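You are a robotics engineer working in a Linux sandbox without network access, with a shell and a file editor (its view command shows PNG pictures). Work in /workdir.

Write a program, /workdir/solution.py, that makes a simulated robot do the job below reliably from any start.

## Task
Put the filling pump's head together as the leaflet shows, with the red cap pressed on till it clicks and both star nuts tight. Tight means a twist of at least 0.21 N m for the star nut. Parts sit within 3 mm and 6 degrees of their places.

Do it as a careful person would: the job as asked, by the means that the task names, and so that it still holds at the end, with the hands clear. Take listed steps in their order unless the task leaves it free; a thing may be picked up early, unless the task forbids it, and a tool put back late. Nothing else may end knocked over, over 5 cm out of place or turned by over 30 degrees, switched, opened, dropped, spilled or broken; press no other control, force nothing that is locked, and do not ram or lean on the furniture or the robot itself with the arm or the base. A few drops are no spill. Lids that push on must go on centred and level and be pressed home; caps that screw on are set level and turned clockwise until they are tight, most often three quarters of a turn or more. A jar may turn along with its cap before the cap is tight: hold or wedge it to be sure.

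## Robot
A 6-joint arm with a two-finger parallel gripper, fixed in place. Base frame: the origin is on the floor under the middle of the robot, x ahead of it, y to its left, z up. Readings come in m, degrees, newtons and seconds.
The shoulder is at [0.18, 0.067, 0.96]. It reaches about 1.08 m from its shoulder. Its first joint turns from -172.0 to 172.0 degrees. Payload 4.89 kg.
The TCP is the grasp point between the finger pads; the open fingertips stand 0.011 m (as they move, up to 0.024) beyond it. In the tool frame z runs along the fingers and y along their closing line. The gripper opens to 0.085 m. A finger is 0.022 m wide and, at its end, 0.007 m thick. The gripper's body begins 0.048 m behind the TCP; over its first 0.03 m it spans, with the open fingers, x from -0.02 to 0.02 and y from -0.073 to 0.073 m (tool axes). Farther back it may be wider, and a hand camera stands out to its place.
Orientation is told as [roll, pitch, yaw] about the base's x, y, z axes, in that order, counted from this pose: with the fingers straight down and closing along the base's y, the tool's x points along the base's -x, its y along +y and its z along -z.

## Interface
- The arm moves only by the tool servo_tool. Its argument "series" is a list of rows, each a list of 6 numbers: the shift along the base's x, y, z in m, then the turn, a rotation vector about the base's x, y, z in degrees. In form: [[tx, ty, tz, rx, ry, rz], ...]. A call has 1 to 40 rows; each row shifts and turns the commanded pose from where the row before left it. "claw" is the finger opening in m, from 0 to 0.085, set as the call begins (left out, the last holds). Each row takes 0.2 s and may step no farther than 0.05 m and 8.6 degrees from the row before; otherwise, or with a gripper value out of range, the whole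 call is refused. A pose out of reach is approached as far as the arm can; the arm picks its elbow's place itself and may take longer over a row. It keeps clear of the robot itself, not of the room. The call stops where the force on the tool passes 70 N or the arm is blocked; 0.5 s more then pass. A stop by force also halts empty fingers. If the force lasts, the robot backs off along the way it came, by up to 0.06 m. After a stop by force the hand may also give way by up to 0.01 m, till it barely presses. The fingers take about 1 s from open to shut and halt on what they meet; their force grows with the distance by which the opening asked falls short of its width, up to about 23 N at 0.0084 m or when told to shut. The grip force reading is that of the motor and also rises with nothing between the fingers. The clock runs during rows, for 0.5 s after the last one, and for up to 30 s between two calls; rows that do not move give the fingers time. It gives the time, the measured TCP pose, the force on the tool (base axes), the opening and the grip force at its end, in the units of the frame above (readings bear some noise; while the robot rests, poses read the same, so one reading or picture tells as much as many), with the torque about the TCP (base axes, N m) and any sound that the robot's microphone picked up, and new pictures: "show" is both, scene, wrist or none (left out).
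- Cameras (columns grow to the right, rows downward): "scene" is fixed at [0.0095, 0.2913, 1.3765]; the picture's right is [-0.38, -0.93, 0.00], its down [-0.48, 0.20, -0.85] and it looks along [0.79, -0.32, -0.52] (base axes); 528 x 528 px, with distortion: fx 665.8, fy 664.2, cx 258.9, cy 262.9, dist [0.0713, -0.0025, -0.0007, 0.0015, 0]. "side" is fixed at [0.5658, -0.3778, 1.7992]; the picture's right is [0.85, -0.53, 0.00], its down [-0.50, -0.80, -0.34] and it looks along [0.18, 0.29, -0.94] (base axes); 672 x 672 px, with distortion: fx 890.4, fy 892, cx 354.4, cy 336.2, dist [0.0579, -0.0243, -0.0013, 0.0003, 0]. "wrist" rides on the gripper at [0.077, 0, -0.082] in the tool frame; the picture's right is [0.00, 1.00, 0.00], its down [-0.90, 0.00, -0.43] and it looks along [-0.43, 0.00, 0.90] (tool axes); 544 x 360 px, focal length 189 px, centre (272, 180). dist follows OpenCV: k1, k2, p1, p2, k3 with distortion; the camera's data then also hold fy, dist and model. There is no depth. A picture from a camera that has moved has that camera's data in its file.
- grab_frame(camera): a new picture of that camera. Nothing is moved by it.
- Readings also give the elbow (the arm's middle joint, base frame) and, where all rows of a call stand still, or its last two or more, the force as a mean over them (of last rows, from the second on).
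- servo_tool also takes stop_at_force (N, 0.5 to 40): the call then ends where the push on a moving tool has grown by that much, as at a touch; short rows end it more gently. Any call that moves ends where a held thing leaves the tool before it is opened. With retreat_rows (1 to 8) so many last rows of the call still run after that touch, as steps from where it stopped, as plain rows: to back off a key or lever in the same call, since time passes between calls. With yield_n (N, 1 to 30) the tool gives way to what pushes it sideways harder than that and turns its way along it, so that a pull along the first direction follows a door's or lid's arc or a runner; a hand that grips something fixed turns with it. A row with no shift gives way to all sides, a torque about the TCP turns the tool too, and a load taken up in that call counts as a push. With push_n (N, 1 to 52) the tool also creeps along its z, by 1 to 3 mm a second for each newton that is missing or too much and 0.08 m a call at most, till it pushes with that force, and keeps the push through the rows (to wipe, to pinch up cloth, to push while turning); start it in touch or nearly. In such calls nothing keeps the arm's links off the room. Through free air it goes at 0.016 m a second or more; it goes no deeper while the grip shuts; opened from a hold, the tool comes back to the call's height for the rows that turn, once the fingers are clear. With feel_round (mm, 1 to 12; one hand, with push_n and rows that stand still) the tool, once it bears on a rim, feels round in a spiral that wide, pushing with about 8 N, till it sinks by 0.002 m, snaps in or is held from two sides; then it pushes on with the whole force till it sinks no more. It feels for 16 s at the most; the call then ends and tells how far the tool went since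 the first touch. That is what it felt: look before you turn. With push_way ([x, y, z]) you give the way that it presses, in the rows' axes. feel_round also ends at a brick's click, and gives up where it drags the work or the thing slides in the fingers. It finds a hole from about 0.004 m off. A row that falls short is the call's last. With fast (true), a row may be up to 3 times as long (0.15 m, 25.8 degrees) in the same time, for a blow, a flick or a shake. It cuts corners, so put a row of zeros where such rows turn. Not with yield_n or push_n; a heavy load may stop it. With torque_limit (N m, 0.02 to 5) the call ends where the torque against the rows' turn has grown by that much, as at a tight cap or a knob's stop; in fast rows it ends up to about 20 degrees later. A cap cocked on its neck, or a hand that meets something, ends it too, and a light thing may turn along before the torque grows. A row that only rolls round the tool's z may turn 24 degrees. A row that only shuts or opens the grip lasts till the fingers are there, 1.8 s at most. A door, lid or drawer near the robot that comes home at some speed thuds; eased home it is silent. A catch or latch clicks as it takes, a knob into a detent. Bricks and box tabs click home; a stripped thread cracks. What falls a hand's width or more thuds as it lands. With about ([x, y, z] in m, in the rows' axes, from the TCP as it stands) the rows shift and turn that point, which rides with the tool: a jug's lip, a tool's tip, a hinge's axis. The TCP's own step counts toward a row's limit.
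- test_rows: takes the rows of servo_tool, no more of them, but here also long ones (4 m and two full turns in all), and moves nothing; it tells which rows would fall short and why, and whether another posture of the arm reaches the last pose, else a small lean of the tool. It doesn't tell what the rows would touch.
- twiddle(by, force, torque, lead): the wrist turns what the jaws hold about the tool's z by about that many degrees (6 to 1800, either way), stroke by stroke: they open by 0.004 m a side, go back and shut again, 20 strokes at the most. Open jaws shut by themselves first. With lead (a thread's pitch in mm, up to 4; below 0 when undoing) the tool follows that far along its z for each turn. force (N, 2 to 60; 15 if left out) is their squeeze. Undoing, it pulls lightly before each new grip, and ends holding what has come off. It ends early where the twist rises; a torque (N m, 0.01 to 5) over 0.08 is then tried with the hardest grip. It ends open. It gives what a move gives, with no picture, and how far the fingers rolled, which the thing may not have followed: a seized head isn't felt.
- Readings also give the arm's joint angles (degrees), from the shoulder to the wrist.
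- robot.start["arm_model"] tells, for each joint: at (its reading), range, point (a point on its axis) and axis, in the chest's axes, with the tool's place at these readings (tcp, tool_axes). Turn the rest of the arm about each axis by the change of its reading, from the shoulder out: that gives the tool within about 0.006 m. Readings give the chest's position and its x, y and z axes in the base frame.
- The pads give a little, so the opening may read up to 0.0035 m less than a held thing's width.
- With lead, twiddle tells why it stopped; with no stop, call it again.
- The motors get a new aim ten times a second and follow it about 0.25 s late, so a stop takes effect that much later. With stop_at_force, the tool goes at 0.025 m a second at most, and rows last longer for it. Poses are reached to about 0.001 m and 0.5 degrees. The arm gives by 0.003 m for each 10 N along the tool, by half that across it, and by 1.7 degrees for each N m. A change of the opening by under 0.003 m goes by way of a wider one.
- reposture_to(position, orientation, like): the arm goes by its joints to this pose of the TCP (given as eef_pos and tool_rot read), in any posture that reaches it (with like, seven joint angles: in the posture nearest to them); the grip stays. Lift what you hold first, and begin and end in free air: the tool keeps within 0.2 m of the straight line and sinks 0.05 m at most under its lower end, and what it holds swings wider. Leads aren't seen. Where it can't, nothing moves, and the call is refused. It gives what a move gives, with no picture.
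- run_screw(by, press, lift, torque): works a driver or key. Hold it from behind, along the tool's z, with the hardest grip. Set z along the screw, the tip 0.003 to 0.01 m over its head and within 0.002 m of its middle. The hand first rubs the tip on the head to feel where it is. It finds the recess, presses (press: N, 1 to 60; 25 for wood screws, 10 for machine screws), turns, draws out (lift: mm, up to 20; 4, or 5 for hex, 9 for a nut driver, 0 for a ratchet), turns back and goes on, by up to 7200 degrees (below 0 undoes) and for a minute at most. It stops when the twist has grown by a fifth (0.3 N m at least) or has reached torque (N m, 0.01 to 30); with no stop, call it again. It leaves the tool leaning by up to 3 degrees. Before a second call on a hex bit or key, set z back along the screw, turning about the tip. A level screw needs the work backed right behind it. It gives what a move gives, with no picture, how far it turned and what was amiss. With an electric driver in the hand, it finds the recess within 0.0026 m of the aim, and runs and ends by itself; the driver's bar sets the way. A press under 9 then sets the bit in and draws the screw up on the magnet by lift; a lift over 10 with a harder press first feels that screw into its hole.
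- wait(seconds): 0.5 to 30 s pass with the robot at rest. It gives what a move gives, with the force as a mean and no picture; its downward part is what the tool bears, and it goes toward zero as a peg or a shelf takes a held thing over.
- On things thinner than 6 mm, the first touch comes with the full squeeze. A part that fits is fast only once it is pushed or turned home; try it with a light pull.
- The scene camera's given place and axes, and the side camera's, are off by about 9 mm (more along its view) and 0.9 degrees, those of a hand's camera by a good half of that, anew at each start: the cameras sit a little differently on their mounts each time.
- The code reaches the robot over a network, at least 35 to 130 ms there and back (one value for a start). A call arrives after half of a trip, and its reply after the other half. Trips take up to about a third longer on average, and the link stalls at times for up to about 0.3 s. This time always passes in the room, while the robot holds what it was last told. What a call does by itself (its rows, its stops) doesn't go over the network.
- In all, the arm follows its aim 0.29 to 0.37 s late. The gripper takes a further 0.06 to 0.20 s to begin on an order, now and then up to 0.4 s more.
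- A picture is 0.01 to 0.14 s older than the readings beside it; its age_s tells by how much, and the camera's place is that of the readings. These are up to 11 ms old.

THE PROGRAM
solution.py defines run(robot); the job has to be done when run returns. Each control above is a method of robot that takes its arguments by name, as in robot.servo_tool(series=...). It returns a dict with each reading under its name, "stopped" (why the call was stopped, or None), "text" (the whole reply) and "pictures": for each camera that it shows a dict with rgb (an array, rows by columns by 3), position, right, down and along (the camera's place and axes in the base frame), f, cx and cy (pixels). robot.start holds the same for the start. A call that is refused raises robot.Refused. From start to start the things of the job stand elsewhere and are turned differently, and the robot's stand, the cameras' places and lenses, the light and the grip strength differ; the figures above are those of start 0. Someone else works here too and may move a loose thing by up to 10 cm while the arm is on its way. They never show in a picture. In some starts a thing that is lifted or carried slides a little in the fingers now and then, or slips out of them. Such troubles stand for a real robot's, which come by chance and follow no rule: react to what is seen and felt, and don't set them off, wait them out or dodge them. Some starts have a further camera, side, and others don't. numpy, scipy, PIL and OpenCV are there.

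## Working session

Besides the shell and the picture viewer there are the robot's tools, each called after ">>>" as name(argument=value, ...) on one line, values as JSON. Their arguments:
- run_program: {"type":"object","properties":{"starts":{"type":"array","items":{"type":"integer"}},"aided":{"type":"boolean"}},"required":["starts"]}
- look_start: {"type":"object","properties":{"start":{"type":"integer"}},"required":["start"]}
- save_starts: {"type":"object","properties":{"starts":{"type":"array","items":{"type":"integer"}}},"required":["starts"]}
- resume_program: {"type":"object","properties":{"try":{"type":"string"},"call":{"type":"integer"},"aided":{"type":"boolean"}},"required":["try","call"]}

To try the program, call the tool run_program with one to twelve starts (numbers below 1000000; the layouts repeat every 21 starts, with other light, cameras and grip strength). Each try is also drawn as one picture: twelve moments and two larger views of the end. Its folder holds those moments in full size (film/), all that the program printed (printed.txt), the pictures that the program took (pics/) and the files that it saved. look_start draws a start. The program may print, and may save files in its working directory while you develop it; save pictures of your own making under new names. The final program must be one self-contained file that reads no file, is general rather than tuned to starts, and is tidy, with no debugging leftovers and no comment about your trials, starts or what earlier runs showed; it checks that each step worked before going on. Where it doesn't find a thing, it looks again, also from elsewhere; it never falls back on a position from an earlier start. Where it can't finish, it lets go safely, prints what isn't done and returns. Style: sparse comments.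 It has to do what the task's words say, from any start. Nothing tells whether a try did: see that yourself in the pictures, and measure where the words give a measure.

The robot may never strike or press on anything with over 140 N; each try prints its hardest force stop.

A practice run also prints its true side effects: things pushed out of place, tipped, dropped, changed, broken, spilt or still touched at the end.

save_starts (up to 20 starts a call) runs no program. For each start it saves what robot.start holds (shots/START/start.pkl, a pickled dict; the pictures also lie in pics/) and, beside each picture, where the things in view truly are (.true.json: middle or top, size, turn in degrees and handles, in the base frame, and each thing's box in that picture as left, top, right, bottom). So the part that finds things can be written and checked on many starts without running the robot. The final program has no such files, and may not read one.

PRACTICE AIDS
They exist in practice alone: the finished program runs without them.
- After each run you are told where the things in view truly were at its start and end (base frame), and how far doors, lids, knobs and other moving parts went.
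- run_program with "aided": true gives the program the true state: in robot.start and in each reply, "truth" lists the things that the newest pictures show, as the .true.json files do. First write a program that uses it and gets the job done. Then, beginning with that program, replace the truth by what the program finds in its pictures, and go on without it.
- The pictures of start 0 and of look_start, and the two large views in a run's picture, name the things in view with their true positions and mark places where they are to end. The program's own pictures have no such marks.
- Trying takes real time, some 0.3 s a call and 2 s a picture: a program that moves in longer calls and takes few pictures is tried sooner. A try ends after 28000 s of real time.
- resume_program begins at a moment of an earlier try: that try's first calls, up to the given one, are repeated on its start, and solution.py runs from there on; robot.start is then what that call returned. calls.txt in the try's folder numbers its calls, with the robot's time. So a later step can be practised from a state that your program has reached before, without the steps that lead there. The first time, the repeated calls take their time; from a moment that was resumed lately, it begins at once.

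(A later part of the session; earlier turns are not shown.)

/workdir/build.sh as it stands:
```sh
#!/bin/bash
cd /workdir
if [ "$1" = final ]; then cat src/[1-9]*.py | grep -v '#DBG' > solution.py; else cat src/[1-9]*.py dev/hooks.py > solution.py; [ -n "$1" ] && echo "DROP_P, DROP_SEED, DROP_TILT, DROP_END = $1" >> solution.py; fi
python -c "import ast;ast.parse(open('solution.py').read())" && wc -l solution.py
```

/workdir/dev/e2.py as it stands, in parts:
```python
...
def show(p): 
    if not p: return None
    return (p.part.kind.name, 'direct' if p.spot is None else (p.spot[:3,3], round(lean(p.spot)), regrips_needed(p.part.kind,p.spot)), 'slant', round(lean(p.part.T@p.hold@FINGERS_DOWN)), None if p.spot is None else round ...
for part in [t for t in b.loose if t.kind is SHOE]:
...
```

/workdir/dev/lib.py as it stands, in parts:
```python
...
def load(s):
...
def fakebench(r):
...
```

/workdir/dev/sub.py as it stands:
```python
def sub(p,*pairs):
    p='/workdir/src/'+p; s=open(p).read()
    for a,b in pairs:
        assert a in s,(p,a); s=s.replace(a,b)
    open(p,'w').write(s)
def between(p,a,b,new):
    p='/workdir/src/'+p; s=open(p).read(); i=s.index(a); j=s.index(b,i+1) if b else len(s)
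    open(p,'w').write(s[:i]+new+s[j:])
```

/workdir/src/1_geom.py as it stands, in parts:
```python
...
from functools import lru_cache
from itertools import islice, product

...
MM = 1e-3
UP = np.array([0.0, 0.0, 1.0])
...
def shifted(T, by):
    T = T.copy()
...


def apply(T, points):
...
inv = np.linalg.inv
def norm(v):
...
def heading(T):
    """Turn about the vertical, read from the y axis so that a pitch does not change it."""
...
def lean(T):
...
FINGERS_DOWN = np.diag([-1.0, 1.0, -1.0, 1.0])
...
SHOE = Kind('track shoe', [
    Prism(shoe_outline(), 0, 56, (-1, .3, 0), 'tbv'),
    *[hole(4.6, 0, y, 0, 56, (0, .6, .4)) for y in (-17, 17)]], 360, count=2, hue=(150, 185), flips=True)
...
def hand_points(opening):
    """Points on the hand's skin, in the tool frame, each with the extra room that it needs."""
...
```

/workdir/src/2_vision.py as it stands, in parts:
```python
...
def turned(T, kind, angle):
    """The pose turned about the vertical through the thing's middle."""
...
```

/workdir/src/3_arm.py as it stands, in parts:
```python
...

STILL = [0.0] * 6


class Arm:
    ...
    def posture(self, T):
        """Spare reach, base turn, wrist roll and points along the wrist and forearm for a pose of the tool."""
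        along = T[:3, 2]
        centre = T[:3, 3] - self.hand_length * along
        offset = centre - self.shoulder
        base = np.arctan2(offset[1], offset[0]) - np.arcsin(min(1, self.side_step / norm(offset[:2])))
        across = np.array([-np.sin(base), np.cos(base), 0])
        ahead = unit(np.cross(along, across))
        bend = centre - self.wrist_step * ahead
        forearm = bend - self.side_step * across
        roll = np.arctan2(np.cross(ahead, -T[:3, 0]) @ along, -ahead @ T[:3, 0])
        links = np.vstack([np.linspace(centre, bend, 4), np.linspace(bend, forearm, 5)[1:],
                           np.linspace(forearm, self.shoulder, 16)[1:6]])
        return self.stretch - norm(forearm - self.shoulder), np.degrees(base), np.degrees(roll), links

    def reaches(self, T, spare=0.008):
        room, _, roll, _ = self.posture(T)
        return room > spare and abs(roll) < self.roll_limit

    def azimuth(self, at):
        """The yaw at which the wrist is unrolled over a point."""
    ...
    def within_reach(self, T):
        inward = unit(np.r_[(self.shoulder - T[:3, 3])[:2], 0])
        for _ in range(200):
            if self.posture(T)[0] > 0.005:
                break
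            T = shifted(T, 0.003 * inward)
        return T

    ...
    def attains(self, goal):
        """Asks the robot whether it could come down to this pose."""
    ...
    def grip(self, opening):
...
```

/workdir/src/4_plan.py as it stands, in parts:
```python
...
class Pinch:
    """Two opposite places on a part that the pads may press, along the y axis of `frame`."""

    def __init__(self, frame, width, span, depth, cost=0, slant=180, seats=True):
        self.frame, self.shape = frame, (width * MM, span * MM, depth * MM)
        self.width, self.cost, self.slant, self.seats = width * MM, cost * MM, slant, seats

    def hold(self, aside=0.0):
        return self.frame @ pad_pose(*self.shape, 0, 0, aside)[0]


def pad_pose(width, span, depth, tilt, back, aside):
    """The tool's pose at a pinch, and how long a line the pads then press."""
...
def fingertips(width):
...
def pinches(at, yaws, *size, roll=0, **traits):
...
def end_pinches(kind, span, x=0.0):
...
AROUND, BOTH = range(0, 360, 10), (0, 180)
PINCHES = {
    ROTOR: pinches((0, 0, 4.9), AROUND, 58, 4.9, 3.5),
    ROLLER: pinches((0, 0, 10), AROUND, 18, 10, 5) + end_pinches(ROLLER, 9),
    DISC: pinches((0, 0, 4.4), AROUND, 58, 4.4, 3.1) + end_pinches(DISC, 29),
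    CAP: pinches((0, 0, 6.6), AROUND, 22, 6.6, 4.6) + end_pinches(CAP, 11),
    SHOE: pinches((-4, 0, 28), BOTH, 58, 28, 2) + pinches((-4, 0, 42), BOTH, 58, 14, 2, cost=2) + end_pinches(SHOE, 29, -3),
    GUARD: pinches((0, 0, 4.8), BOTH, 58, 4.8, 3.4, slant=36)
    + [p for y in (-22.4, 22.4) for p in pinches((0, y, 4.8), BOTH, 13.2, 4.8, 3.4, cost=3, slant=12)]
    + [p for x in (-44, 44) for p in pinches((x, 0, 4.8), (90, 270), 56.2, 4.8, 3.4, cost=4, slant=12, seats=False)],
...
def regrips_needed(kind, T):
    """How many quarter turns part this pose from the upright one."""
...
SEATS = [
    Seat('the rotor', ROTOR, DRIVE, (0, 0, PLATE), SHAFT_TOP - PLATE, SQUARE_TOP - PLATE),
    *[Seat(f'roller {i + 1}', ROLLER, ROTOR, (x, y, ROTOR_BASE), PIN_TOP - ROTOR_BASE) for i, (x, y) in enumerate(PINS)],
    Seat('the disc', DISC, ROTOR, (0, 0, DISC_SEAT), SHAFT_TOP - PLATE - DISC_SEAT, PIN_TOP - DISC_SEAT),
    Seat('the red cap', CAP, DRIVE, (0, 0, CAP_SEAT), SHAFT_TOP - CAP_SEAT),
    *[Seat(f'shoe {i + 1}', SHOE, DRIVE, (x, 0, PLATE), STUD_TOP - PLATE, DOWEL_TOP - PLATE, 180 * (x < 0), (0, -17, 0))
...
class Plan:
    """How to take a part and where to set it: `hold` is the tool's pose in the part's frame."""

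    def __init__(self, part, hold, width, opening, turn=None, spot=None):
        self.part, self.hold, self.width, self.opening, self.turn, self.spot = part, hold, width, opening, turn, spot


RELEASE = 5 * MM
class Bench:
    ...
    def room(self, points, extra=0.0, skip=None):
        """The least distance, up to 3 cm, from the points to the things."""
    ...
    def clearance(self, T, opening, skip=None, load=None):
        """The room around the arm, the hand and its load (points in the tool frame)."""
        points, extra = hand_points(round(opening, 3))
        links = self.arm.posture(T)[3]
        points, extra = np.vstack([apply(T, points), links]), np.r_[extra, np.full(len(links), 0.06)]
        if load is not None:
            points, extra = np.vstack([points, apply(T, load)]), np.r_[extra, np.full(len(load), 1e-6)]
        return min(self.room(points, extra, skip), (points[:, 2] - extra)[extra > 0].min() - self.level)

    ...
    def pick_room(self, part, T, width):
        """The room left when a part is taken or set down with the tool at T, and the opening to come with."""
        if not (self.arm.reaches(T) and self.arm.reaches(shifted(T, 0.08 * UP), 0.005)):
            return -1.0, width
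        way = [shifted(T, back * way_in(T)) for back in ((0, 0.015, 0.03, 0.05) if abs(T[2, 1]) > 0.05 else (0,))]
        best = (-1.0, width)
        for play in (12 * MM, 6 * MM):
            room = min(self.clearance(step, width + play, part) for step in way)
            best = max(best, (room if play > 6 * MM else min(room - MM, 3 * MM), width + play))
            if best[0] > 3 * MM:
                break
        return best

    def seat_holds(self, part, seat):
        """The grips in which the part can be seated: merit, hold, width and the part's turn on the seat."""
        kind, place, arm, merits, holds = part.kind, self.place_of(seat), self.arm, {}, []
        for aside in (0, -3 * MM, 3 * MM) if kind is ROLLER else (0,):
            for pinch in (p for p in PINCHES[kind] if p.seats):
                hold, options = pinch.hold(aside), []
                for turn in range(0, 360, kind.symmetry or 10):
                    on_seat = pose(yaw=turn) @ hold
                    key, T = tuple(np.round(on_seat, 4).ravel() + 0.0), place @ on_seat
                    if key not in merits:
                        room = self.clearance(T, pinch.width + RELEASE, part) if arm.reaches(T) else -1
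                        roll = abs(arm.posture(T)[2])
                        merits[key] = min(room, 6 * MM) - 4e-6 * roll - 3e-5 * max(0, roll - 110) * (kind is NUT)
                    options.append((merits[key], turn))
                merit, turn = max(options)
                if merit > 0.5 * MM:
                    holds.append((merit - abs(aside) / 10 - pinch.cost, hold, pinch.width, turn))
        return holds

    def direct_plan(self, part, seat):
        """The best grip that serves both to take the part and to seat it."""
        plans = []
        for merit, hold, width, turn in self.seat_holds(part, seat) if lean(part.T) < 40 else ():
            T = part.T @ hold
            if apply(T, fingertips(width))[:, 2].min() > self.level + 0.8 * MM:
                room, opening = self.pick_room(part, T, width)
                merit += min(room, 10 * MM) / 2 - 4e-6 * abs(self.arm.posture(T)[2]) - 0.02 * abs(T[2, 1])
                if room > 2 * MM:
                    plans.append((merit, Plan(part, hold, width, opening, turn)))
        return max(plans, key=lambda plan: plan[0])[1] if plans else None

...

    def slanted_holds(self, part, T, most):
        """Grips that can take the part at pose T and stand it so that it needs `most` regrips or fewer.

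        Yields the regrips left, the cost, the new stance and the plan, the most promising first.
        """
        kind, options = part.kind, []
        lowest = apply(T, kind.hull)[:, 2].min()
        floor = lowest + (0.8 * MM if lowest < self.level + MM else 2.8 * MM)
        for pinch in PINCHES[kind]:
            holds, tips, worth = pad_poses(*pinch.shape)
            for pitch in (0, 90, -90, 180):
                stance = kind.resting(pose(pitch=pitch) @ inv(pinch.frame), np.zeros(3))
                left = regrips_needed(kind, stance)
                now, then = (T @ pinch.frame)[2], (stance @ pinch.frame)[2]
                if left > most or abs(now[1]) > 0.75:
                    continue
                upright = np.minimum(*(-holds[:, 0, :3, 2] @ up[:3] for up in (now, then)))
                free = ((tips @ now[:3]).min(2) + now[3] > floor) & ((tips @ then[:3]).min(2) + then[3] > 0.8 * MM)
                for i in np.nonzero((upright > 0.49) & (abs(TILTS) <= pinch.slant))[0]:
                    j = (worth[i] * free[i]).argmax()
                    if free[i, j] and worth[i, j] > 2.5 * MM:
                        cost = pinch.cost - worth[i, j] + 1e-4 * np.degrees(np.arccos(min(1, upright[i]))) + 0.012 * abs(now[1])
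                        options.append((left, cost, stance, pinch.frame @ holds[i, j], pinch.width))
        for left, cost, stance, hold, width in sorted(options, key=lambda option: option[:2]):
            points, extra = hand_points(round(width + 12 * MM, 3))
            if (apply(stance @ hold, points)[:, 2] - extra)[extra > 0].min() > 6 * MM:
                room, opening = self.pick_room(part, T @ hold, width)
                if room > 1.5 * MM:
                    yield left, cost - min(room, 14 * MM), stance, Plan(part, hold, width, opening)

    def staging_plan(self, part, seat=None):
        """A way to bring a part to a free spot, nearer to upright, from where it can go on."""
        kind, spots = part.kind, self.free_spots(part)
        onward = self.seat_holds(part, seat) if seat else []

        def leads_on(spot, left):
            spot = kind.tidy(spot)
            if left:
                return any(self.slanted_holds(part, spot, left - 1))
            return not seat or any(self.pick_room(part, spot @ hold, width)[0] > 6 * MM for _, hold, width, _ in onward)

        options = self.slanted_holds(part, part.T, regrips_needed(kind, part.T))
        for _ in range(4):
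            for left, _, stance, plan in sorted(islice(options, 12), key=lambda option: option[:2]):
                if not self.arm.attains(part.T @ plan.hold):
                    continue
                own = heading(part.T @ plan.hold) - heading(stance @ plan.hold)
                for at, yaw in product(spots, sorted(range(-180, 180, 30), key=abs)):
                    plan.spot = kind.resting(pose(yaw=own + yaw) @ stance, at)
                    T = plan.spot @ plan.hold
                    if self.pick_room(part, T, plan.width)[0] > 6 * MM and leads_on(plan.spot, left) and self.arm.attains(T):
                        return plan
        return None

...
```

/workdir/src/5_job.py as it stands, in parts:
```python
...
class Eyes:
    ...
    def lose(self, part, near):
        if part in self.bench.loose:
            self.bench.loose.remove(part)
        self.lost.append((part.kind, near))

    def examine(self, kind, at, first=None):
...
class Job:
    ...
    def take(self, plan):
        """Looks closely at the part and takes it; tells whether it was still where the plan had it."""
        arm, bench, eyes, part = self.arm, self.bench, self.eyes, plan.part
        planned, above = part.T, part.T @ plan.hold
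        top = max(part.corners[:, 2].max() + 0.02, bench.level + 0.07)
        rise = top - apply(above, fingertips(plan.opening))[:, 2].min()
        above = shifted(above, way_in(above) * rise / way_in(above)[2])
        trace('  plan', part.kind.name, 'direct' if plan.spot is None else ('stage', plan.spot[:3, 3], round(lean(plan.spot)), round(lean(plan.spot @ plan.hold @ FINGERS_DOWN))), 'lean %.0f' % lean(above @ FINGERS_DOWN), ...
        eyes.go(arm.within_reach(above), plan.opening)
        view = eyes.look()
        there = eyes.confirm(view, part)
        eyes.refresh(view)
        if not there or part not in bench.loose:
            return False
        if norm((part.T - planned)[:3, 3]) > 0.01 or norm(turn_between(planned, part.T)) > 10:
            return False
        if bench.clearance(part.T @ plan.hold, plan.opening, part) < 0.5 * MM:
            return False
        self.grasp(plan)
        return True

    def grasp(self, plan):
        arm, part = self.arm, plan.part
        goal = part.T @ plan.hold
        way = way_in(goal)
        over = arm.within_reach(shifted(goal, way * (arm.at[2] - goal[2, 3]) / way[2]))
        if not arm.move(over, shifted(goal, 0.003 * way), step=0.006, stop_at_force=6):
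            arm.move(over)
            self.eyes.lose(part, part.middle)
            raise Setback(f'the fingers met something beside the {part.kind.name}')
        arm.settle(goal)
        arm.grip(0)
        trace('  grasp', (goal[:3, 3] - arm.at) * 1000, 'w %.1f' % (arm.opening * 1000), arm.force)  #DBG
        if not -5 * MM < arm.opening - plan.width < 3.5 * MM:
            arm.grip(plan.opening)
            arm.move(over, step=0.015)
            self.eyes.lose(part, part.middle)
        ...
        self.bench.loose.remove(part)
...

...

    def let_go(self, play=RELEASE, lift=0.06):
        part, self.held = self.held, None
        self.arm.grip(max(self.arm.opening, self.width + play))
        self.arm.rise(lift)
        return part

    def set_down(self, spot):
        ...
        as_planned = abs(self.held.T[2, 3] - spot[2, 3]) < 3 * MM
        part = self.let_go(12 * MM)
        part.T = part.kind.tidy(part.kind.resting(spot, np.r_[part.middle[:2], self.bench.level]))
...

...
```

View /workdir/runs/013_start11/film/05_351s.png

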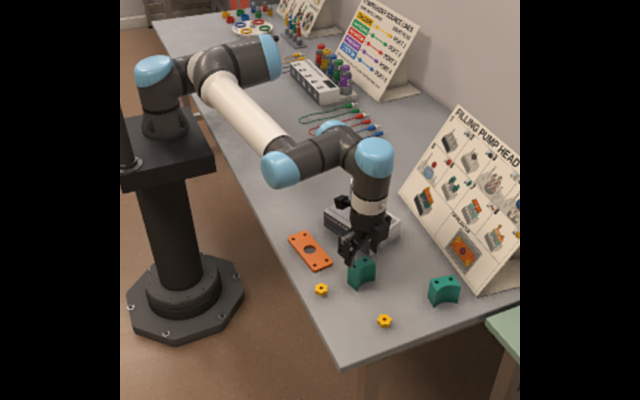

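```bash
cd /workdir && python - <<'E'
import json,glob,pickle,numpy as np
np.set_printoptions(suppress=True,precision=3,linewidth=200)
for s in range(21):
    st=pickle.load(open(f'shots/{s}/start.pkl','rb'))
    things={}
    for f in glob.glob(f'/workdir/shots/{s}/pics/*.true.json'):
        for t in json.load(open(f))['things']: things[(t['name'],tuple(t['centre']))]=t
    sh=np.array([0.18,0.067])
    R=sorted(((np.linalg.norm(np.array(t['centre'][:2])-sh),t['name']) for t in things.values() if 'leaf' not in t['name'] and t['name'].startswith(('pump','rotor','ret','track','star'))),reverse=True)
    print(s,len(R),[(round(r,3),n) for r,n in R[:3]], [round(r,2) for r,n in R if n=='pump drive'], round(R[-1][0],2))
st=pickle.load(open(f'shots/11/start.pkl','rb')); print({k:v for k,v in st.items() if k not in('pictures',)})
E
```

```text
0 13 [(np.float64(0.892), 'star nut'), (np.float64(0.891), 'track shoe'), (np.float64(0.821), 'pump roller')] [np.float64(0.66)] 0.42
1 13 [(np.float64(1.026), 'star nut'), (np.float64(0.93), 'retaining cap'), (np.float64(0.904), 'track shoe')] [np.float64(0.77)] 0.46
2 13 [(np.float64(0.919), 'track shoe'), (np.float64(0.866), 'star nut'), (np.float64(0.838), 'retaining cap')] [np.float64(0.61)] 0.35
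3 13 [(np.float64(0.994), 'track shoe'), (np.float64(0.897), 'track shoe'), (np.float64(0.86), 'star nut')] [np.float64(0.7)] 0.33
4 13 [(np.float64(0.976), 'track shoe'), (np.float64(0.931), 'track shoe'), (np.float64(0.836), 'star nut')] [np.float64(0.7)] 0.37
5 13 [(np.float64(0.926), 'retaining cap'), (np.float64(0.912), 'track shoe'), (np.float64(0.876), 'track shoe')] [np.float64(0.67)] 0.39
6 13 [(np.float64(0.935), 'retaining cap'), (np.float64(0.907), 'star nut'), (np.float64(0.873), 'track shoe')] [np.float64(0.73)] 0.49
7 13 [(np.float64(0.991), 'retaining cap'), (np.float64(0.939), 'pump roller'), (np.float64(0.888), 'track shoe')] [np.float64(0.75)] 0.44
8 13 [(np.float64(1.014), 'track shoe'), (np.float64(0.972), 'track shoe'), (np.float64(0.952), 'star nut')] [np.float64(0.81)] 0.49
9 13 [(np.float64(0.874), 'track shoe'), (np.float64(0.86), 'track shoe'), (np.float64(0.842), 'retaining cap')] [np.float64(0.62)] 0.43
10 13 [(np.float64(0.898), 'track shoe'), (np.float64(0.85), 'track shoe'), (np.float64(0.813), 'retaining cap')] [np.float64(0.67)] 0.37
11 13 [(np.float64(1.061), 'track shoe'), (np.float64(1.033), 'star nut'), (np.float64(0.953), 'track shoe')] [np.float64(0.77)] 0.54
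12 13 [(np.float64(1.02), 'star nut'), (np.float64(0.942), 'track shoe'), (np.float64(0.937), 'track shoe')] [np.float64(0.77)] 0.5
13 13 [(np.float64(0.948), 'track shoe'), (np.float64(0.916), 'track shoe'), (np.float64(0.863), 'retaining cap')] [np.float64(0.7)] 0.4
14 13 [(np.float64(0.75), 'rotor disc'), (np.float64(0.738), 'pump rotor'), (np.float64(0.68), 'pump roller')] [np.float64(0.51)] 0.34
15 13 [(np.float64(0.922), 'star nut'), (np.float64(0.854), 'track shoe'), (np.float64(0.803), 'track shoe')] [np.float64(0.67)] 0.39
16 13 [(np.float64(0.972), 'track shoe'), (np.float64(0.938), 'retaining cap'), (np.float64(0.87), 'track shoe')] [np.float64(0.75)] 0.43
17 13 [(np.float64(0.81), 'star nut'), (np.float64(0.757), 'pump roller'), (np.float64(0.748), 'retaining cap')] [np.float64(0.66)] 0.5
18 13 [(np.float64(0.805), 'track shoe'), (np.float64(0.761), 'track shoe'), (np.float64(0.757), 'star nut')] [np.float64(0.63)] 0.47
19 13 [(np.float64(0.96), 'track shoe'), (np.float64(0.909), 'star nut'), (np.float64(0.89), 'track shoe')] [np.float64(0.75)] 0.38
20 13 [(np.float64(0.884), 'star nut'), (np.float64(0.806), 'track shoe'), (np.float64(0.805), 'track shoe')] [np.float64(0.67)] 0.37
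{'stopped': None, 'text': 't: 0.0\neef_pos: [0.2523, -0.5009, 1.1361]\ntool_rot: [0.0, 0.0, 0.0]\ncontact_force: [0.7, 0.7, 1.0]\nwrist_torque: [0.0, 0.03, -0.01]\ngrip_width: 0.0851\nfinger_force: 0.2\njoint angles: [-83.4, 3.7, 0.0, 87.1, 90.9, 90.0, -83.4]\nelbow: [0.0694, -0.0269, 1.3837]\nchest position: [-0.0, 0.0001, 0.9601]\nchest axes: [[1.0, 0.0, 0.0], [0.0, 1.0, 0.0], [0.0, 0.0, 1.0]]', 't': 0.0, 'eef_pos': [0.2523, -0.5009, 1.1361], 'tool_rot': [0.0, 0.0, 0.0], 'contact_force': [0.7, 0.7, 1.0], 'wrist_torque': [0.0, 0.03, -0.01], 'grip_width': 0.0851, 'finger_force': 0.2, 'joint angles': [-83.4, 3.7, 0.0, 87.1, 90.9, 90.0, -83.4], 'elbow': [0.0694, -0.0269, 1.3837], 'chest position': [-0.0, 0.0001, 0.9601], 'chest axes': [[1.0, 0.0, 0.0], [0.0, 1.0, 0.0], [0.0, 0.0, 1.0]], 'arm_model': {'at': [-83.44, 3.72, 0.0, 87.14, 90.87, 90.0, -83.44], 'range': [[-170.0, 170.0], [-95.0, 112.0], [0.0, 0.0], [2.0, 164.0], [-66.0, 273.0], [-170.0, 170.0], [-175.0, 175.0]], 'point': [[0.06, 0.0, 0.0], [0.1971, 0.0158, 0.0], [0.1971, 0.0158, 0.0], [0.0701, -0.0266, 0.4241], [0.1149, -0.416, 0.4182], [0.241, -0.4015, 0.4182], [0.2525, -0.5008, 0.3182]], 'axis': [[0.0, 0.0, 1.0], [0.9935, 0.1142, 0.0], [0.0, 0.0, 0.0], [0.9935, 0.1142, 0.0], [-0.9935, -0.1142, 0.0], [-0.1142, 0.9935, -0.0001], [0.0, -0.0001, -1.0]], 'slides': [False, False, False, False, False, False, False], 'tcp': [0.2525, -0.5009, 0.1762], 'tool_axes': [[-1.0, 0.0, 0.0], [0.0, 1.0, -0.0001], [0.0, -0.0001, -1.0]]}}
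```

```bash
cd /workdir && python - <<'E'
exec(open('dev/sub.py').read())
sub('3_arm.py',("""        links = np.vstack([np.linspace(centre, bend, 4), np.linspace(bend, forearm, 5)[1:],
                           np.linspace(forearm, self.shoulder, 16)[1:6]])
""","""        links = np.vstack([np.linspace(centre - 0.02 * along, centre + 0.04 * along, 4),
                           np.linspace(centre, bend - 0.02 * ahead, 6), np.linspace(bend, forearm - 0.02 * across, 8),
                           np.linspace(forearm, self.shoulder, 26)[1:9]])
"""),("def reaches(self, T, spare=0.008):","def reaches(self, T, spare=0.006):"),
("if self.posture(T)[0] > 0.005:","if self.posture(T)[0] > 0.004:"),
("STILL = [0.0] * 6\n","STILL = [0.0] * 6\nLINK_RADIUS = 0.048\n"))
sub('4_plan.py',("np.full(len(links), 0.06)","np.full(len(links), LINK_RADIUS)"),
("self.arm.reaches(shifted(T, 0.08 * UP), 0.005)","self.arm.reaches(shifted(T, 0.06 * UP), 0.004)"),
("""    SHOE: pinches((-4, 0, 28), BOTH, 58, 28, 2) + pinches((-4, 0, 42), BOTH, 58, 14, 2, cost=2) + end_pinches(SHOE, 29, -3),
""","""    SHOE: pinches((-4, 0, 28), BOTH, 58, 28, 2) + pinches((-4, 0, 42), BOTH, 58, 14, 2, cost=2)
    + [p for x in (5, -21) for p in pinches((x, 0, 49), BOTH, 58, 7, 4, cost=8, seats=False)] + end_pinches(SHOE, 29, -3),
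"""))
E
cat > dev/e3.py <<'E'
exec(open('/workdir/dev/lib.py').read())
V,a,b=fakebench('013_start11')
part=[t for t in b.loose if t.kind is SHOE][0]; print(part.middle, heading(part.T), norm((part.middle-a.shoulder)[:2]), a.azimuth(part.middle))
for p in PINCHES[SHOE]:
    for tilt in range(30,49,3):
      for back,aside in ((0,0),(0,.004),(0,-.004),(.004,0)):
        T=part.T@p.frame@pad_pose(*p.shape,tilt,back,aside)[0]
        sp,_,roll,_=a.posture(T)
        if sp>0.0 and T[2,2]<-0.49: print(p.frame[:3,3]*1e3,round(heading(p.frame)),tilt,back,aside,round(sp,4),round(roll),round(a.posture(shifted(T,.06*UP))[0],4),round(b.clearance(T,p.width+.012,part),4))
a.attains=lambda T: True
t=time.time(); p=b.staging_plan(part,SEATS[7]); print(p and (p.spot[:3,3],lean(part.T@p.hold@FINGERS_DOWN)),time.time()-t)
E
python dev/e3.py
```

```text
[ 0.5  -0.94  0.77] 82.10423234045041 1.0428477377815992 -72.2775689357122
[-4.  0. 28.] 180 39 0 0.004 0.0018 24 0.0034 -0.0199
[-4.  0. 28.] 180 39 0.004 0 0.0017 24 0.0028 -0.0144
[-4.  0. 28.] 180 42 0 0 0.0039 24 0.0062 -0.0294
[-4.  0. 28.] 180 42 0 0.004 0.006 24 0.0085 -0.0321
[-4.  0. 28.] 180 42 0 -0.004 0.0017 24 0.0038 -0.027
[-4.  0. 28.] 180 42 0.004 0 0.0062 24 0.0083 -0.0266
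[-4.  0. 28.] 180 45 0 0 0.0073 23 0.0106 -0.0425
[-4.  0. 28.] 180 45 0 0.004 0.0093 23 0.0128 -0.0441
[-4.  0. 28.] 180 45 0 -0.004 0.0053 23 0.0084 -0.0397
[-4.  0. 28.] 180 45 0.004 0 0.0098 23 0.0129 -0.0401
[-4.  0. 28.] 180 48 0 0 0.0098 22 0.0141 -0.0443
[-4.  0. 28.] 180 48 0 0.004 0.0116 22 0.0161 -0.0422
[-4.  0. 28.] 180 48 0 -0.004 0.008 22 0.0121 -0.0462
[-4.  0. 28.] 180 48 0.004 0 0.0124 22 0.0165 -0.0423
[-4.  0. 42.] 180 39 0 0 0.0002 24 0.0005 -0.0035
[-4.  0. 42.] 180 39 0 0.004 0.0026 24 0.0031 -0.0061
[-4.  0. 42.] 180 39 0.004 0 0.0024 24 0.0024 -0.0005
[-4.  0. 42.] 180 42 0 0 0.0048 24 0.0061 -0.0159
[-4.  0. 42.] 180 42 0 0.004 0.007 24 0.0085 -0.0187
[-4.  0. 42.] 180 42 0 -0.004 0.0026 24 0.0036 -0.0134
[-4.  0. 42.] 180 42 0.004 0 0.0071 24 0.0081 -0.013
[-4.  0. 42.] 180 45 0 0 0.0085 23 0.0107 -0.0295
[-4.  0. 42.] 180 45 0 0.004 0.0105 23 0.0129 -0.0322
[-4.  0. 42.] 180 45 0 -0.004 0.0064 23 0.0085 -0.0266
[-4.  0. 42.] 180 45 0.004 0 0.0109 23 0.0129 -0.0267
[-4.  0. 42.] 180 48 0 0 0.0112 22 0.0145 -0.0421
[-4.  0. 42.] 180 48 0 0.004 0.013 22 0.0165 -0.042
[-4.  0. 42.] 180 48 0 -0.004 0.0094 22 0.0124 -0.0403
[-4.  0. 42.] 180 48 0.004 0 0.0138 22 0.0169 -0.0387
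[ 5.  0. 49.] 180 36 0 0 0.0012 25 0.0002 0.0141
[ 5.  0. 49.] 180 36 0 0.004 0.0037 25 0.0029 0.0117
[ 5.  0. 49.] 180 36 0.004 0 0.0031 25 0.0019 0.0173
[ 5.  0. 49.] 180 39 0 0 0.0066 25 0.0065 0.002
[ 5.  0. 49.] 180 39 0 0.004 0.009 25 0.0091 -0.0003
[ 5.  0. 49.] 180 39 0 -0.004 0.0042 24 0.0039 0.0044
[ 5.  0. 49.] 180 39 0.004 0 0.0087 25 0.0084 0.0052
[ 5.  0. 49.] 180 42 0 0 0.0112 24 0.012 -0.0107
[ 5.  0. 49.] 180 42 0 0.004 0.0134 24 0.0144 -0.0133
[ 5.  0. 49.] 180 42 0 -0.004 0.0089 24 0.0096 -0.008
[ 5.  0. 49.] 180 42 0.004 0 0.0134 24 0.0141 -0.0077
[ 5.  0. 49.] 180 45 0 0 0.0148 23 0.0167 -0.0234
[ 5.  0. 49.] 180 45 0 0.004 0.0169 23 0.0189 -0.0255
[ 5.  0. 49.] 180 45 0 -0.004 0.0128 23 0.0144 -0.0211
[ 5.  0. 49.] 180 45 0.004 0 0.0173 23 0.0189 -0.0201
[ 5.  0. 49.] 180 48 0 0 0.0176 22 0.0205 -0.034
[ 5.  0. 49.] 180 48 0 0.004 0.0194 22 0.0225 -0.0339
[ 5.  0. 49.] 180 48 0 -0.004 0.0158 22 0.0184 -0.033
[ 5.  0. 49.] 180 48 0.004 0 0.0202 22 0.0228 -0.0301
None 1.4413208961486816
```

```bash
cd /workdir && python - <<'E'
exec(open('dev/sub.py').read())
sub('4_plan.py',("""    SHOE: pinches((-4, 0, 28), BOTH, 58, 28, 2) + pinches((-4, 0, 42), BOTH, 58, 14, 2, cost=2)
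    + [p for x in (5, -21) for p in pinches((x, 0, 49), BOTH, 58, 7, 4, cost=8, seats=False)] + end_pinches(SHOE, 29, -3),
""","""    SHOE: pinches((-4, 0, 28), BOTH, 58, 28, 2) + pinches((-4, 0, 42), BOTH, 58, 14, 2, cost=2)
    + end_pinches(SHOE, 29, -3),
"""),
('''    """How to take a part and where to set it: `hold` is the tool's pose in the part's frame."""

    def __init__(self, part, hold, width, opening, turn=None, spot=None):
        self.part, self.hold, self.width, self.opening, self.turn, self.spot = part, hold, width, opening, turn, spot
''','''    """How to take a part and where to set it: at a `turn` on its seat, or on a free `spot`.

    `hold` is the tool's pose in the part's frame, once the pads have turned the part by `skew`.
    """

    def __init__(self, part, hold, width, opening, turn=None, skew=0):
        self.part, self.hold, self.width, self.opening = part, hold, width, opening
        self.turn, self.skew, self.spot = turn, skew, None

    @property
    def tool(self):
        return turned(self.part.T, self.part.kind, self.skew) @ self.hold
'''),
("def slanted_holds(self, part, T, most):","def slanted_holds(self, part, T, most, skew=0):"),
("""        kind, options = part.kind, []
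        lowest""","""        kind, options, T = part.kind, [], turned(T, part.kind, skew)
        lowest"""),
("""                room, opening = self.pick_room(part, T @ hold, width)
                if room > 1.5 * MM:
                    yield left, cost - min(room, 14 * MM), stance, Plan(part, hold, width, opening)
""","""                room, opening = self.pick_room(part, T @ hold, width + 12 * MM * bool(skew))
                if room > 1.5 * MM:
                    yield left, cost - min(room, 14 * MM), stance, Plan(part, hold, width, opening, skew=skew)
"""),
("""        options = self.slanted_holds(part, part.T, regrips_needed(kind, part.T))
        for _ in range(4):
            for left, _, stance, plan in sorted(islice(options, 12), key=lambda option: option[:2]):
                if not self.arm.attains(part.T @ plan.hold):
                    continue
                own = heading(part.T @ plan.hold) - heading(stance @ plan.hold)
""","""        skews = [s for s in (14, -14, 28, -28) if kind is SHOE and lean(part.T) < 2
                 and self.room(apply(turned(part.T, kind, s), kind.hull), skip=part) > 3 * MM]
        options = chain(*(self.slanted_holds(part, part.T, regrips_needed(kind, part.T), skew) for skew in [0] + skews))
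        for _ in range(4):
            for left, _, stance, plan in sorted(islice(options, 12), key=lambda option: option[:2]):
                if not self.arm.attains(plan.tool):
                    continue
                own = heading(plan.tool) - heading(stance @ plan.hold)
"""))
sub('4_plan.py',("yield left, cost - min(room, 14 * MM), stance","yield left, cost - min(room, 14 * MM) + 2e-4 * abs(skew), stance"))
sub('1_geom.py',("from itertools import islice, product","from itertools import chain, islice, product"))
sub('5_job.py',("planned, above = part.T, part.T @ plan.hold","planned, above = part.T, plan.tool"),
("bench.clearance(part.T @ plan.hold, plan.opening, part) * 1000","bench.clearance(plan.tool, plan.opening, part) * 1000"),
("if bench.clearance(part.T @ plan.hold, plan.opening, part) < 0.5 * MM:","if bench.clearance(plan.tool, plan.opening, part) < 0.5 * MM:"),
("        goal = part.T @ plan.hold\n","        goal = plan.tool\n"),
("""        self.bench.loose.remove(part)
        self.held, self.plan""","""        self.bench.loose.remove(part)
        part.T = goal @ inv(plan.hold)
        self.held, self.plan"""))
E
cat > dev/e3.py <<'E'
exec(open('/workdir/dev/lib.py').read())
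V,a,b=fakebench('013_start11')
part=[t for t in b.loose if t.kind is SHOE][0]; print(part.middle, heading(part.T), norm((part.middle-a.shoulder)[:2]), a.azimuth(part.middle))
a.attains=lambda T: True
T0=part.T
for yaw in range(0,180,15):
    part.T=turned(T0,SHOE,yaw)
    t=time.time(); p=b.staging_plan(part,SEATS[7]); print(yaw,p and (p.spot[:3,3],round(lean(p.tool@FINGERS_DOWN)),p.skew,a.posture(p.tool)[0],b.clearance(p.tool,p.opening,part),p.opening),time.time()-t)
E
python dev/e3.py; time python dev/e2.py
```

```text
[ 0.5  -0.94  0.77] 82.10423234045041 1.0428477377815992 -72.2775689357122
0 None 1.2949230670928955
15 (array([ 0.54, -0.47,  0.74]), 36, 28, np.float64(0.01869521614790104), np.float64(0.01547801103530462), 0.082) 0.7714841365814209
30 (array([ 0.54, -0.47,  0.74]), 36, 14, np.float64(0.018328105767574154), np.float64(0.017432601963245323), 0.082) 0.6798124313354492
45 (array([ 0.54, -0.47,  0.74]), 36, 0, np.float64(0.017917549803662558), np.float64(0.019388873470437426), 0.07) 0.5835475921630859
60 (array([ 0.53, -0.47,  0.74]), 36, 0, np.float64(0.006646799513151613), 0.03, 0.07) 0.574296236038208
75 (array([ 0.53, -0.47,  0.74]), 54, 0, np.float64(0.007354262004123924), np.float64(0.02781962226475443), 0.07) 0.627025842666626
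90 (array([ 0.53, -0.47,  0.74]), 42, -28, np.float64(0.016289989481855005), 0.03, 0.082) 0.6374037265777588
105 None 0.5969347953796387
120 None 0.589810848236084
135 None 0.5946369171142578
150 None 0.5884974002838135
165 None 0.6100790500640869
None None 1.1749908924102783
None ('track shoe', (array([ 0.36, -0.81,  0.74]), 0, 0), 'slant', 0, 0, 'w', 58) 0.582749605178833
rotor (90, 0) 1.0s [(0, 42, 48, 58), ('direct', 0, None, 58)]
rotor (-90, 0) 0.8s [(0, 42, 48, 58), ('direct', 0, None, 58)]
rotor (0, 90) 2.0s [(1, 0, 0, 58), (0, 36, 54, 58), ('direct', 0, None, 58)]
rotor (180, 0) 1.3s [(1, 48, 42, 58), (0, 42, 48, 58), ('direct', 0, None, 58)]
rotor (112, 0) 1.5s [(1, 10, 12, 58), (0, 42, 48, 58), ('direct', 0, None, 58)]
rotor (35, 0) 0.2s [('direct', 35, None, 58)]
roller (90, 0) 1.7s [(0, 36, 54, 18), ('direct', 0, None, 18)]
roller (-90, 0) 1.5s [(0, 36, 54, 18), ('direct', 0, None, 18)]
roller (0, 90) 1.6s [(0, 36, 54, 18), ('direct', 0, None, 18)]
roller (180, 0) 0.5s [('direct', 0, None, 18)]
roller (112, 0) 1.5s [(0, 32, 36, 18), ('direct', 0, None, 18)]
roller (35, 0) 0.4s [('direct', 35, None, 18)]
rotor disc (90, 0) 1.1s [(0, 54, 36, 58), ('direct', 0, None, 58)]
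rotor disc (-90, 0) 0.8s [(0, 54, 36, 58), ('direct', 0, None, 58)]
rotor disc (0, 90) 0.9s [(0, 54, 36, 58), ('direct', 0, None, 58)]
rotor disc (180, 0) 0.1s [('direct', 0, None, 58)]
rotor disc (112, 0) 0.8s [(0, 32, 36, 58), ('direct', 0, None, 58)]
rotor disc (35, 0) 0.1s [('direct', 35, None, 58)]
red cap (90, 0) 1.2s [(0, 30, 60, 22), ('direct', 0, None, 22)]
red cap (-90, 0) 0.9s [(0, 30, 60, 22), ('direct', 0, None, 22)]
red cap (0, 90) 1.9s [(1, 0, 0, 22), (0, 31, 60, 22), ('direct', 0, None, 22)]
red cap (180, 0) 1.5s [(1, 48, 42, 22), (0, 30, 60, 22), ('direct', 0, None, 22)]
red cap (112, 0) 1.4s [(1, 10, 12, 22), (0, 30, 60, 22), ('direct', 0, None, 22)]
red cap (35, 0) 0.1s [('direct', 35, None, 22)]
track shoe (90, 0) 0.5s [(0, 48, 42, 58), ('direct', 0, None, 58)]
track shoe (-90, 0) 0.5s [(0, 48, 42, 58), ('direct', 0, None, 58)]
track shoe (0, 90) 0.9s [(1, 42, 48, 56), (0, 48, 42, 58), ('direct', 0, None, 58)]
track shoe (180, 0) 0.0s [('direct', 0, None, 58)]
track shoe (112, 0) 0.4s [(0, 32, 36, 58), ('direct', 0, None, 58)]
track shoe (35, 0) 0.0s [('direct', 35, None, 58)]
guard (90, 0) 1.0s [(0, 54, 36, 58), ('direct', 0, None, 58)]
guard (-90, 0) 0.5s [(0, 54, 36, 58), ('direct', 0, None, 58)]
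guard (0, 90) 0.4s [None]
guard (180, 0) 0.0s [('direct', 0, None, 58)]
guard (112, 0) 0.5s [(0, 32, 36, 58), ('direct', 0, None, 58)]
guard (35, 0) 0.0s [('direct', 35, None, 58)]
star nut (90, 0) 1.0s [(0, 48, 42, 28), ('direct', 0, None, 28)]
star nut (-90, 0) 0.5s [(0, 30, 60, 28), ('direct', 0, None, 28)]
star nut (0, 90) 1.1s [(1, 0, 0, 32), (0, 30, 60, 32), ('direct', 0, None, 28)]
star nut (180, 0) 1.2s [(1, 48, 42, 28), (0, 48, 42, 28), ('direct', 0, None, 28)]
star nut (112, 0) 1.0s [(1, 10, 12, 28), (0, 48, 42, 28), ('direct', 0, None, 28)]
star nut (35, 0) 0.0s [('direct', 35, None, 28)]
real	0m37.078s
user	0m37.092s
sys	0m0.180s
```

```bash
cd /workdir && python - <<'E'
exec(open('dev/sub.py').read())
sub('4_plan.py',("""    + end_pinches(SHOE, 29, -3),
""","""    + end_pinches(SHOE, 29, -3) + pinches((-5, 0, 44), AROUND, 72, 12, 2, cost=30, seats=False, rough=True),
"""),
('''    """Two opposite places on a part that the pads may press, along the y axis of `frame`."""

    def __init__(self, frame, width, span, depth, cost=0, slant=180, seats=True):
''','''    """Two opposite places on a part that the pads may press, along the y axis of `frame`.

    A `rough` pinch takes an upright part as it comes, at any width up to the one given.
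    """

    def __init__(self, frame, width, span, depth, cost=0, slant=180, seats=True, rough=False):
'''),
("        self.width, self.cost, self.slant, self.seats = width * MM, cost * MM, slant, seats\n",
 "        self.width, self.cost, self.slant, self.seats, self.rough = width * MM, cost * MM, slant, seats, rough\n"),
('''    `hold` is the tool's pose in the part's frame, once the pads have turned the part by `skew`.
    """

    def __init__(self, part, hold, width, opening, turn=None, skew=0):
        self.part, self.hold, self.width, self.opening = part, hold, width, opening
        self.turn, self.skew, self.spot = turn, skew, None

    @property
    def tool(self):
        return turned(self.part.T, self.part.kind, self.skew) @ self.hold
''','''    `hold` is the tool's pose in the part's frame.
    """

    def __init__(self, part, pinch, hold, opening, turn=None):
        self.part, self.pinch, self.hold, self.opening = part, pinch, hold, opening
        self.turn, self.spot = turn, None

    @property
    def tool(self):
        return self.part.T @ self.hold
'''),
("def slanted_holds(self, part, T, most, skew=0):","def slanted_holds(self, part, T, most):"),
("kind, options, T = part.kind, [], turned(T, part.kind, skew)","kind, options = part.kind, []"),
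("""                room, opening = self.pick_room(part, T @ hold, width + 12 * MM * bool(skew))
                if room > 1.5 * MM:
                    yield left, cost - min(room, 14 * MM) + 2e-4 * abs(skew), stance, Plan(part, hold, width, opening, skew=skew)
""","""                room, opening = self.pick_room(part, T @ hold, pinch.width)
                if room > 1.5 * MM:
                    yield left, cost - min(room, 14 * MM), stance, Plan(part, pinch, hold, opening)
"""),
("""        skews = [s for s in (14, -14, 28, -28) if kind is SHOE and lean(part.T) < 2
                 and self.room(apply(turned(part.T, kind, s), kind.hull), skip=part) > 3 * MM]
        options = chain(*(self.slanted_holds(part, part.T, regrips_needed(kind, part.T), skew) for skew in [0] + skews))
""","""        options = self.slanted_holds(part, part.T, regrips_needed(kind, part.T))
"""),
("if left > most or abs(now[1]) > 0.75:","if left > most or abs(now[1]) > 0.75 or pinch.rough and lean(T) > 2:"),
("options.append((left, cost, stance, pinch.frame @ holds[i, j], pinch.width))","options.append((left, cost, stance, pinch, pinch.frame @ holds[i, j]))"),
("""        for left, cost, stance, hold, width in sorted(options, key=lambda option: option[:2]):
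            points, extra = hand_points(round(width + 12 * MM, 3))""","""        for left, cost, stance, pinch, hold in sorted(options, key=lambda option: option[:2]):
            points, extra = hand_points(round(pinch.width + 12 * MM, 3))"""),
("merit, hold, width and the part's turn","merit, pinch, hold and the part's turn"),
("holds.append((merit - abs(aside) / 10 - pinch.cost, hold, pinch.width, turn))","holds.append((merit - abs(aside) / 10 - pinch.cost, pinch, hold, turn))"),
("""        for merit, hold, width, turn in self.seat_holds(part, seat) if lean(part.T) < 40 else ():
            T = part.T @ hold
            if apply(T, fingertips(width))[:, 2].min() > self.level + 0.8 * MM:
                room, opening = self.pick_room(part, T, width)
""","""        for merit, pinch, hold, turn in self.seat_holds(part, seat) if lean(part.T) < 40 else ():
            T = part.T @ hold
            if apply(T, fingertips(pinch.width))[:, 2].min() > self.level + 0.8 * MM:
                room, opening = self.pick_room(part, T, pinch.width)
"""),
("Plan(part, hold, width, opening, turn)","Plan(part, pinch, hold, opening, turn)"),
("any(self.pick_room(part, spot @ hold, width)[0] > 6 * MM for _, hold, width, _ in onward)","any(self.pick_room(part, spot @ hold, pinch.width)[0] > 6 * MM for _, pinch, hold, _ in onward)"),
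("self.pick_room(part, T, plan.width)[0] > 6 * MM and leads_on","self.pick_room(part, T, plan.pinch.width)[0] > 6 * MM and leads_on"))
sub('1_geom.py',("from itertools import chain, islice, product","from itertools import islice, product"))
sub('5_job.py',("        part.T = goal @ inv(plan.hold)\n",""),
("(plan.width * 1000)","(plan.pinch.width * 1000)"),
("if not -5 * MM < arm.opening - plan.width < 3.5 * MM:","if not (-0.05 if plan.pinch.rough else -5 * MM) < arm.opening - plan.pinch.width < 3.5 * MM:"),
("""    def let_go(self, play=RELEASE, lift=0.06):
        part, self.held = self.held, None
        self.arm.grip(max(self.arm.opening, self.width + play))
""","""    def let_go(self, opening=0.0, lift=0.06):
        part, self.held = self.held, None
        self.arm.grip(max(opening, self.arm.opening, self.width + RELEASE))
"""),
("part = self.let_go(12 * MM)","part = self.let_go(self.plan.pinch.width + 12 * MM)"))
E
sed -i 's/round(p.width\*1e3)/round(p.pinch.width*1e3)/' dev/e2.py
sed -i 's/p.skew,/round(heading(p.pinch.frame)),/' dev/e3.py
python dev/e3.py; grep -n "plan.width" src/*.py dev/hooks.py
```

```text
[ 0.5  -0.94  0.77] 82.10423234045041 1.0428477377815992 -72.2775689357122
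0 (array([ 0.54, -0.47,  0.74]), 36, 50, np.float64(0.012377755853959171), 0.03, 0.084) 1.6112208366394043
15 (array([ 0.54, -0.47,  0.74]), 36, 40, np.float64(0.008986568149903507), 0.03, 0.084) 0.8608360290527344
30 (array([ 0.54, -0.47,  0.74]), 36, 20, np.float64(0.012668667839098702), 0.03, 0.084) 0.8353111743927002
45 (array([ 0.54, -0.47,  0.74]), 36, 0, np.float64(0.017917549803662558), np.float64(0.019388873470437426), 0.07) 0.8261797428131104
60 (array([ 0.53, -0.47,  0.74]), 36, 0, np.float64(0.006646799513151613), 0.03, 0.07) 0.7490668296813965
75 (array([ 0.53, -0.47,  0.74]), 54, 0, np.float64(0.007354262004123924), np.float64(0.02781962226475443), 0.07) 0.8356490135192871
90 (array([ 0.53, -0.47,  0.74]), 36, 130, np.float64(0.01585863278665789), np.float64(0.01507559259247615), 0.084) 0.79842209815979
105 (array([ 0.53, -0.47,  0.74]), 36, -60, np.float64(0.013809384536495384), np.float64(0.024078819658106418), 0.084) 0.7452669143676758
120 (array([ 0.53, -0.48,  0.74]), 36, 100, np.float64(0.014857500331977413), np.float64(0.01477326946643788), 0.084) 0.751220703125
135 (array([ 0.53, -0.47,  0.74]), 36, -90, np.float64(0.012761069243501955), np.float64(0.023728462770754563), 0.084) 0.8021299839019775
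150 (array([ 0.53, -0.48,  0.74]), 36, 70, np.float64(0.013835196790633275), np.float64(0.014179807288667474), 0.084) 0.779721736907959
165 (array([ 0.54, -0.48,  0.74]), 36, 60, np.float64(0.011838603982000429), np.float64(0.014666844007649673), 0.084) 0.7741131782531738
```

```bash
cd /workdir && ./build.sh
```

```text
1969 solution.py
```

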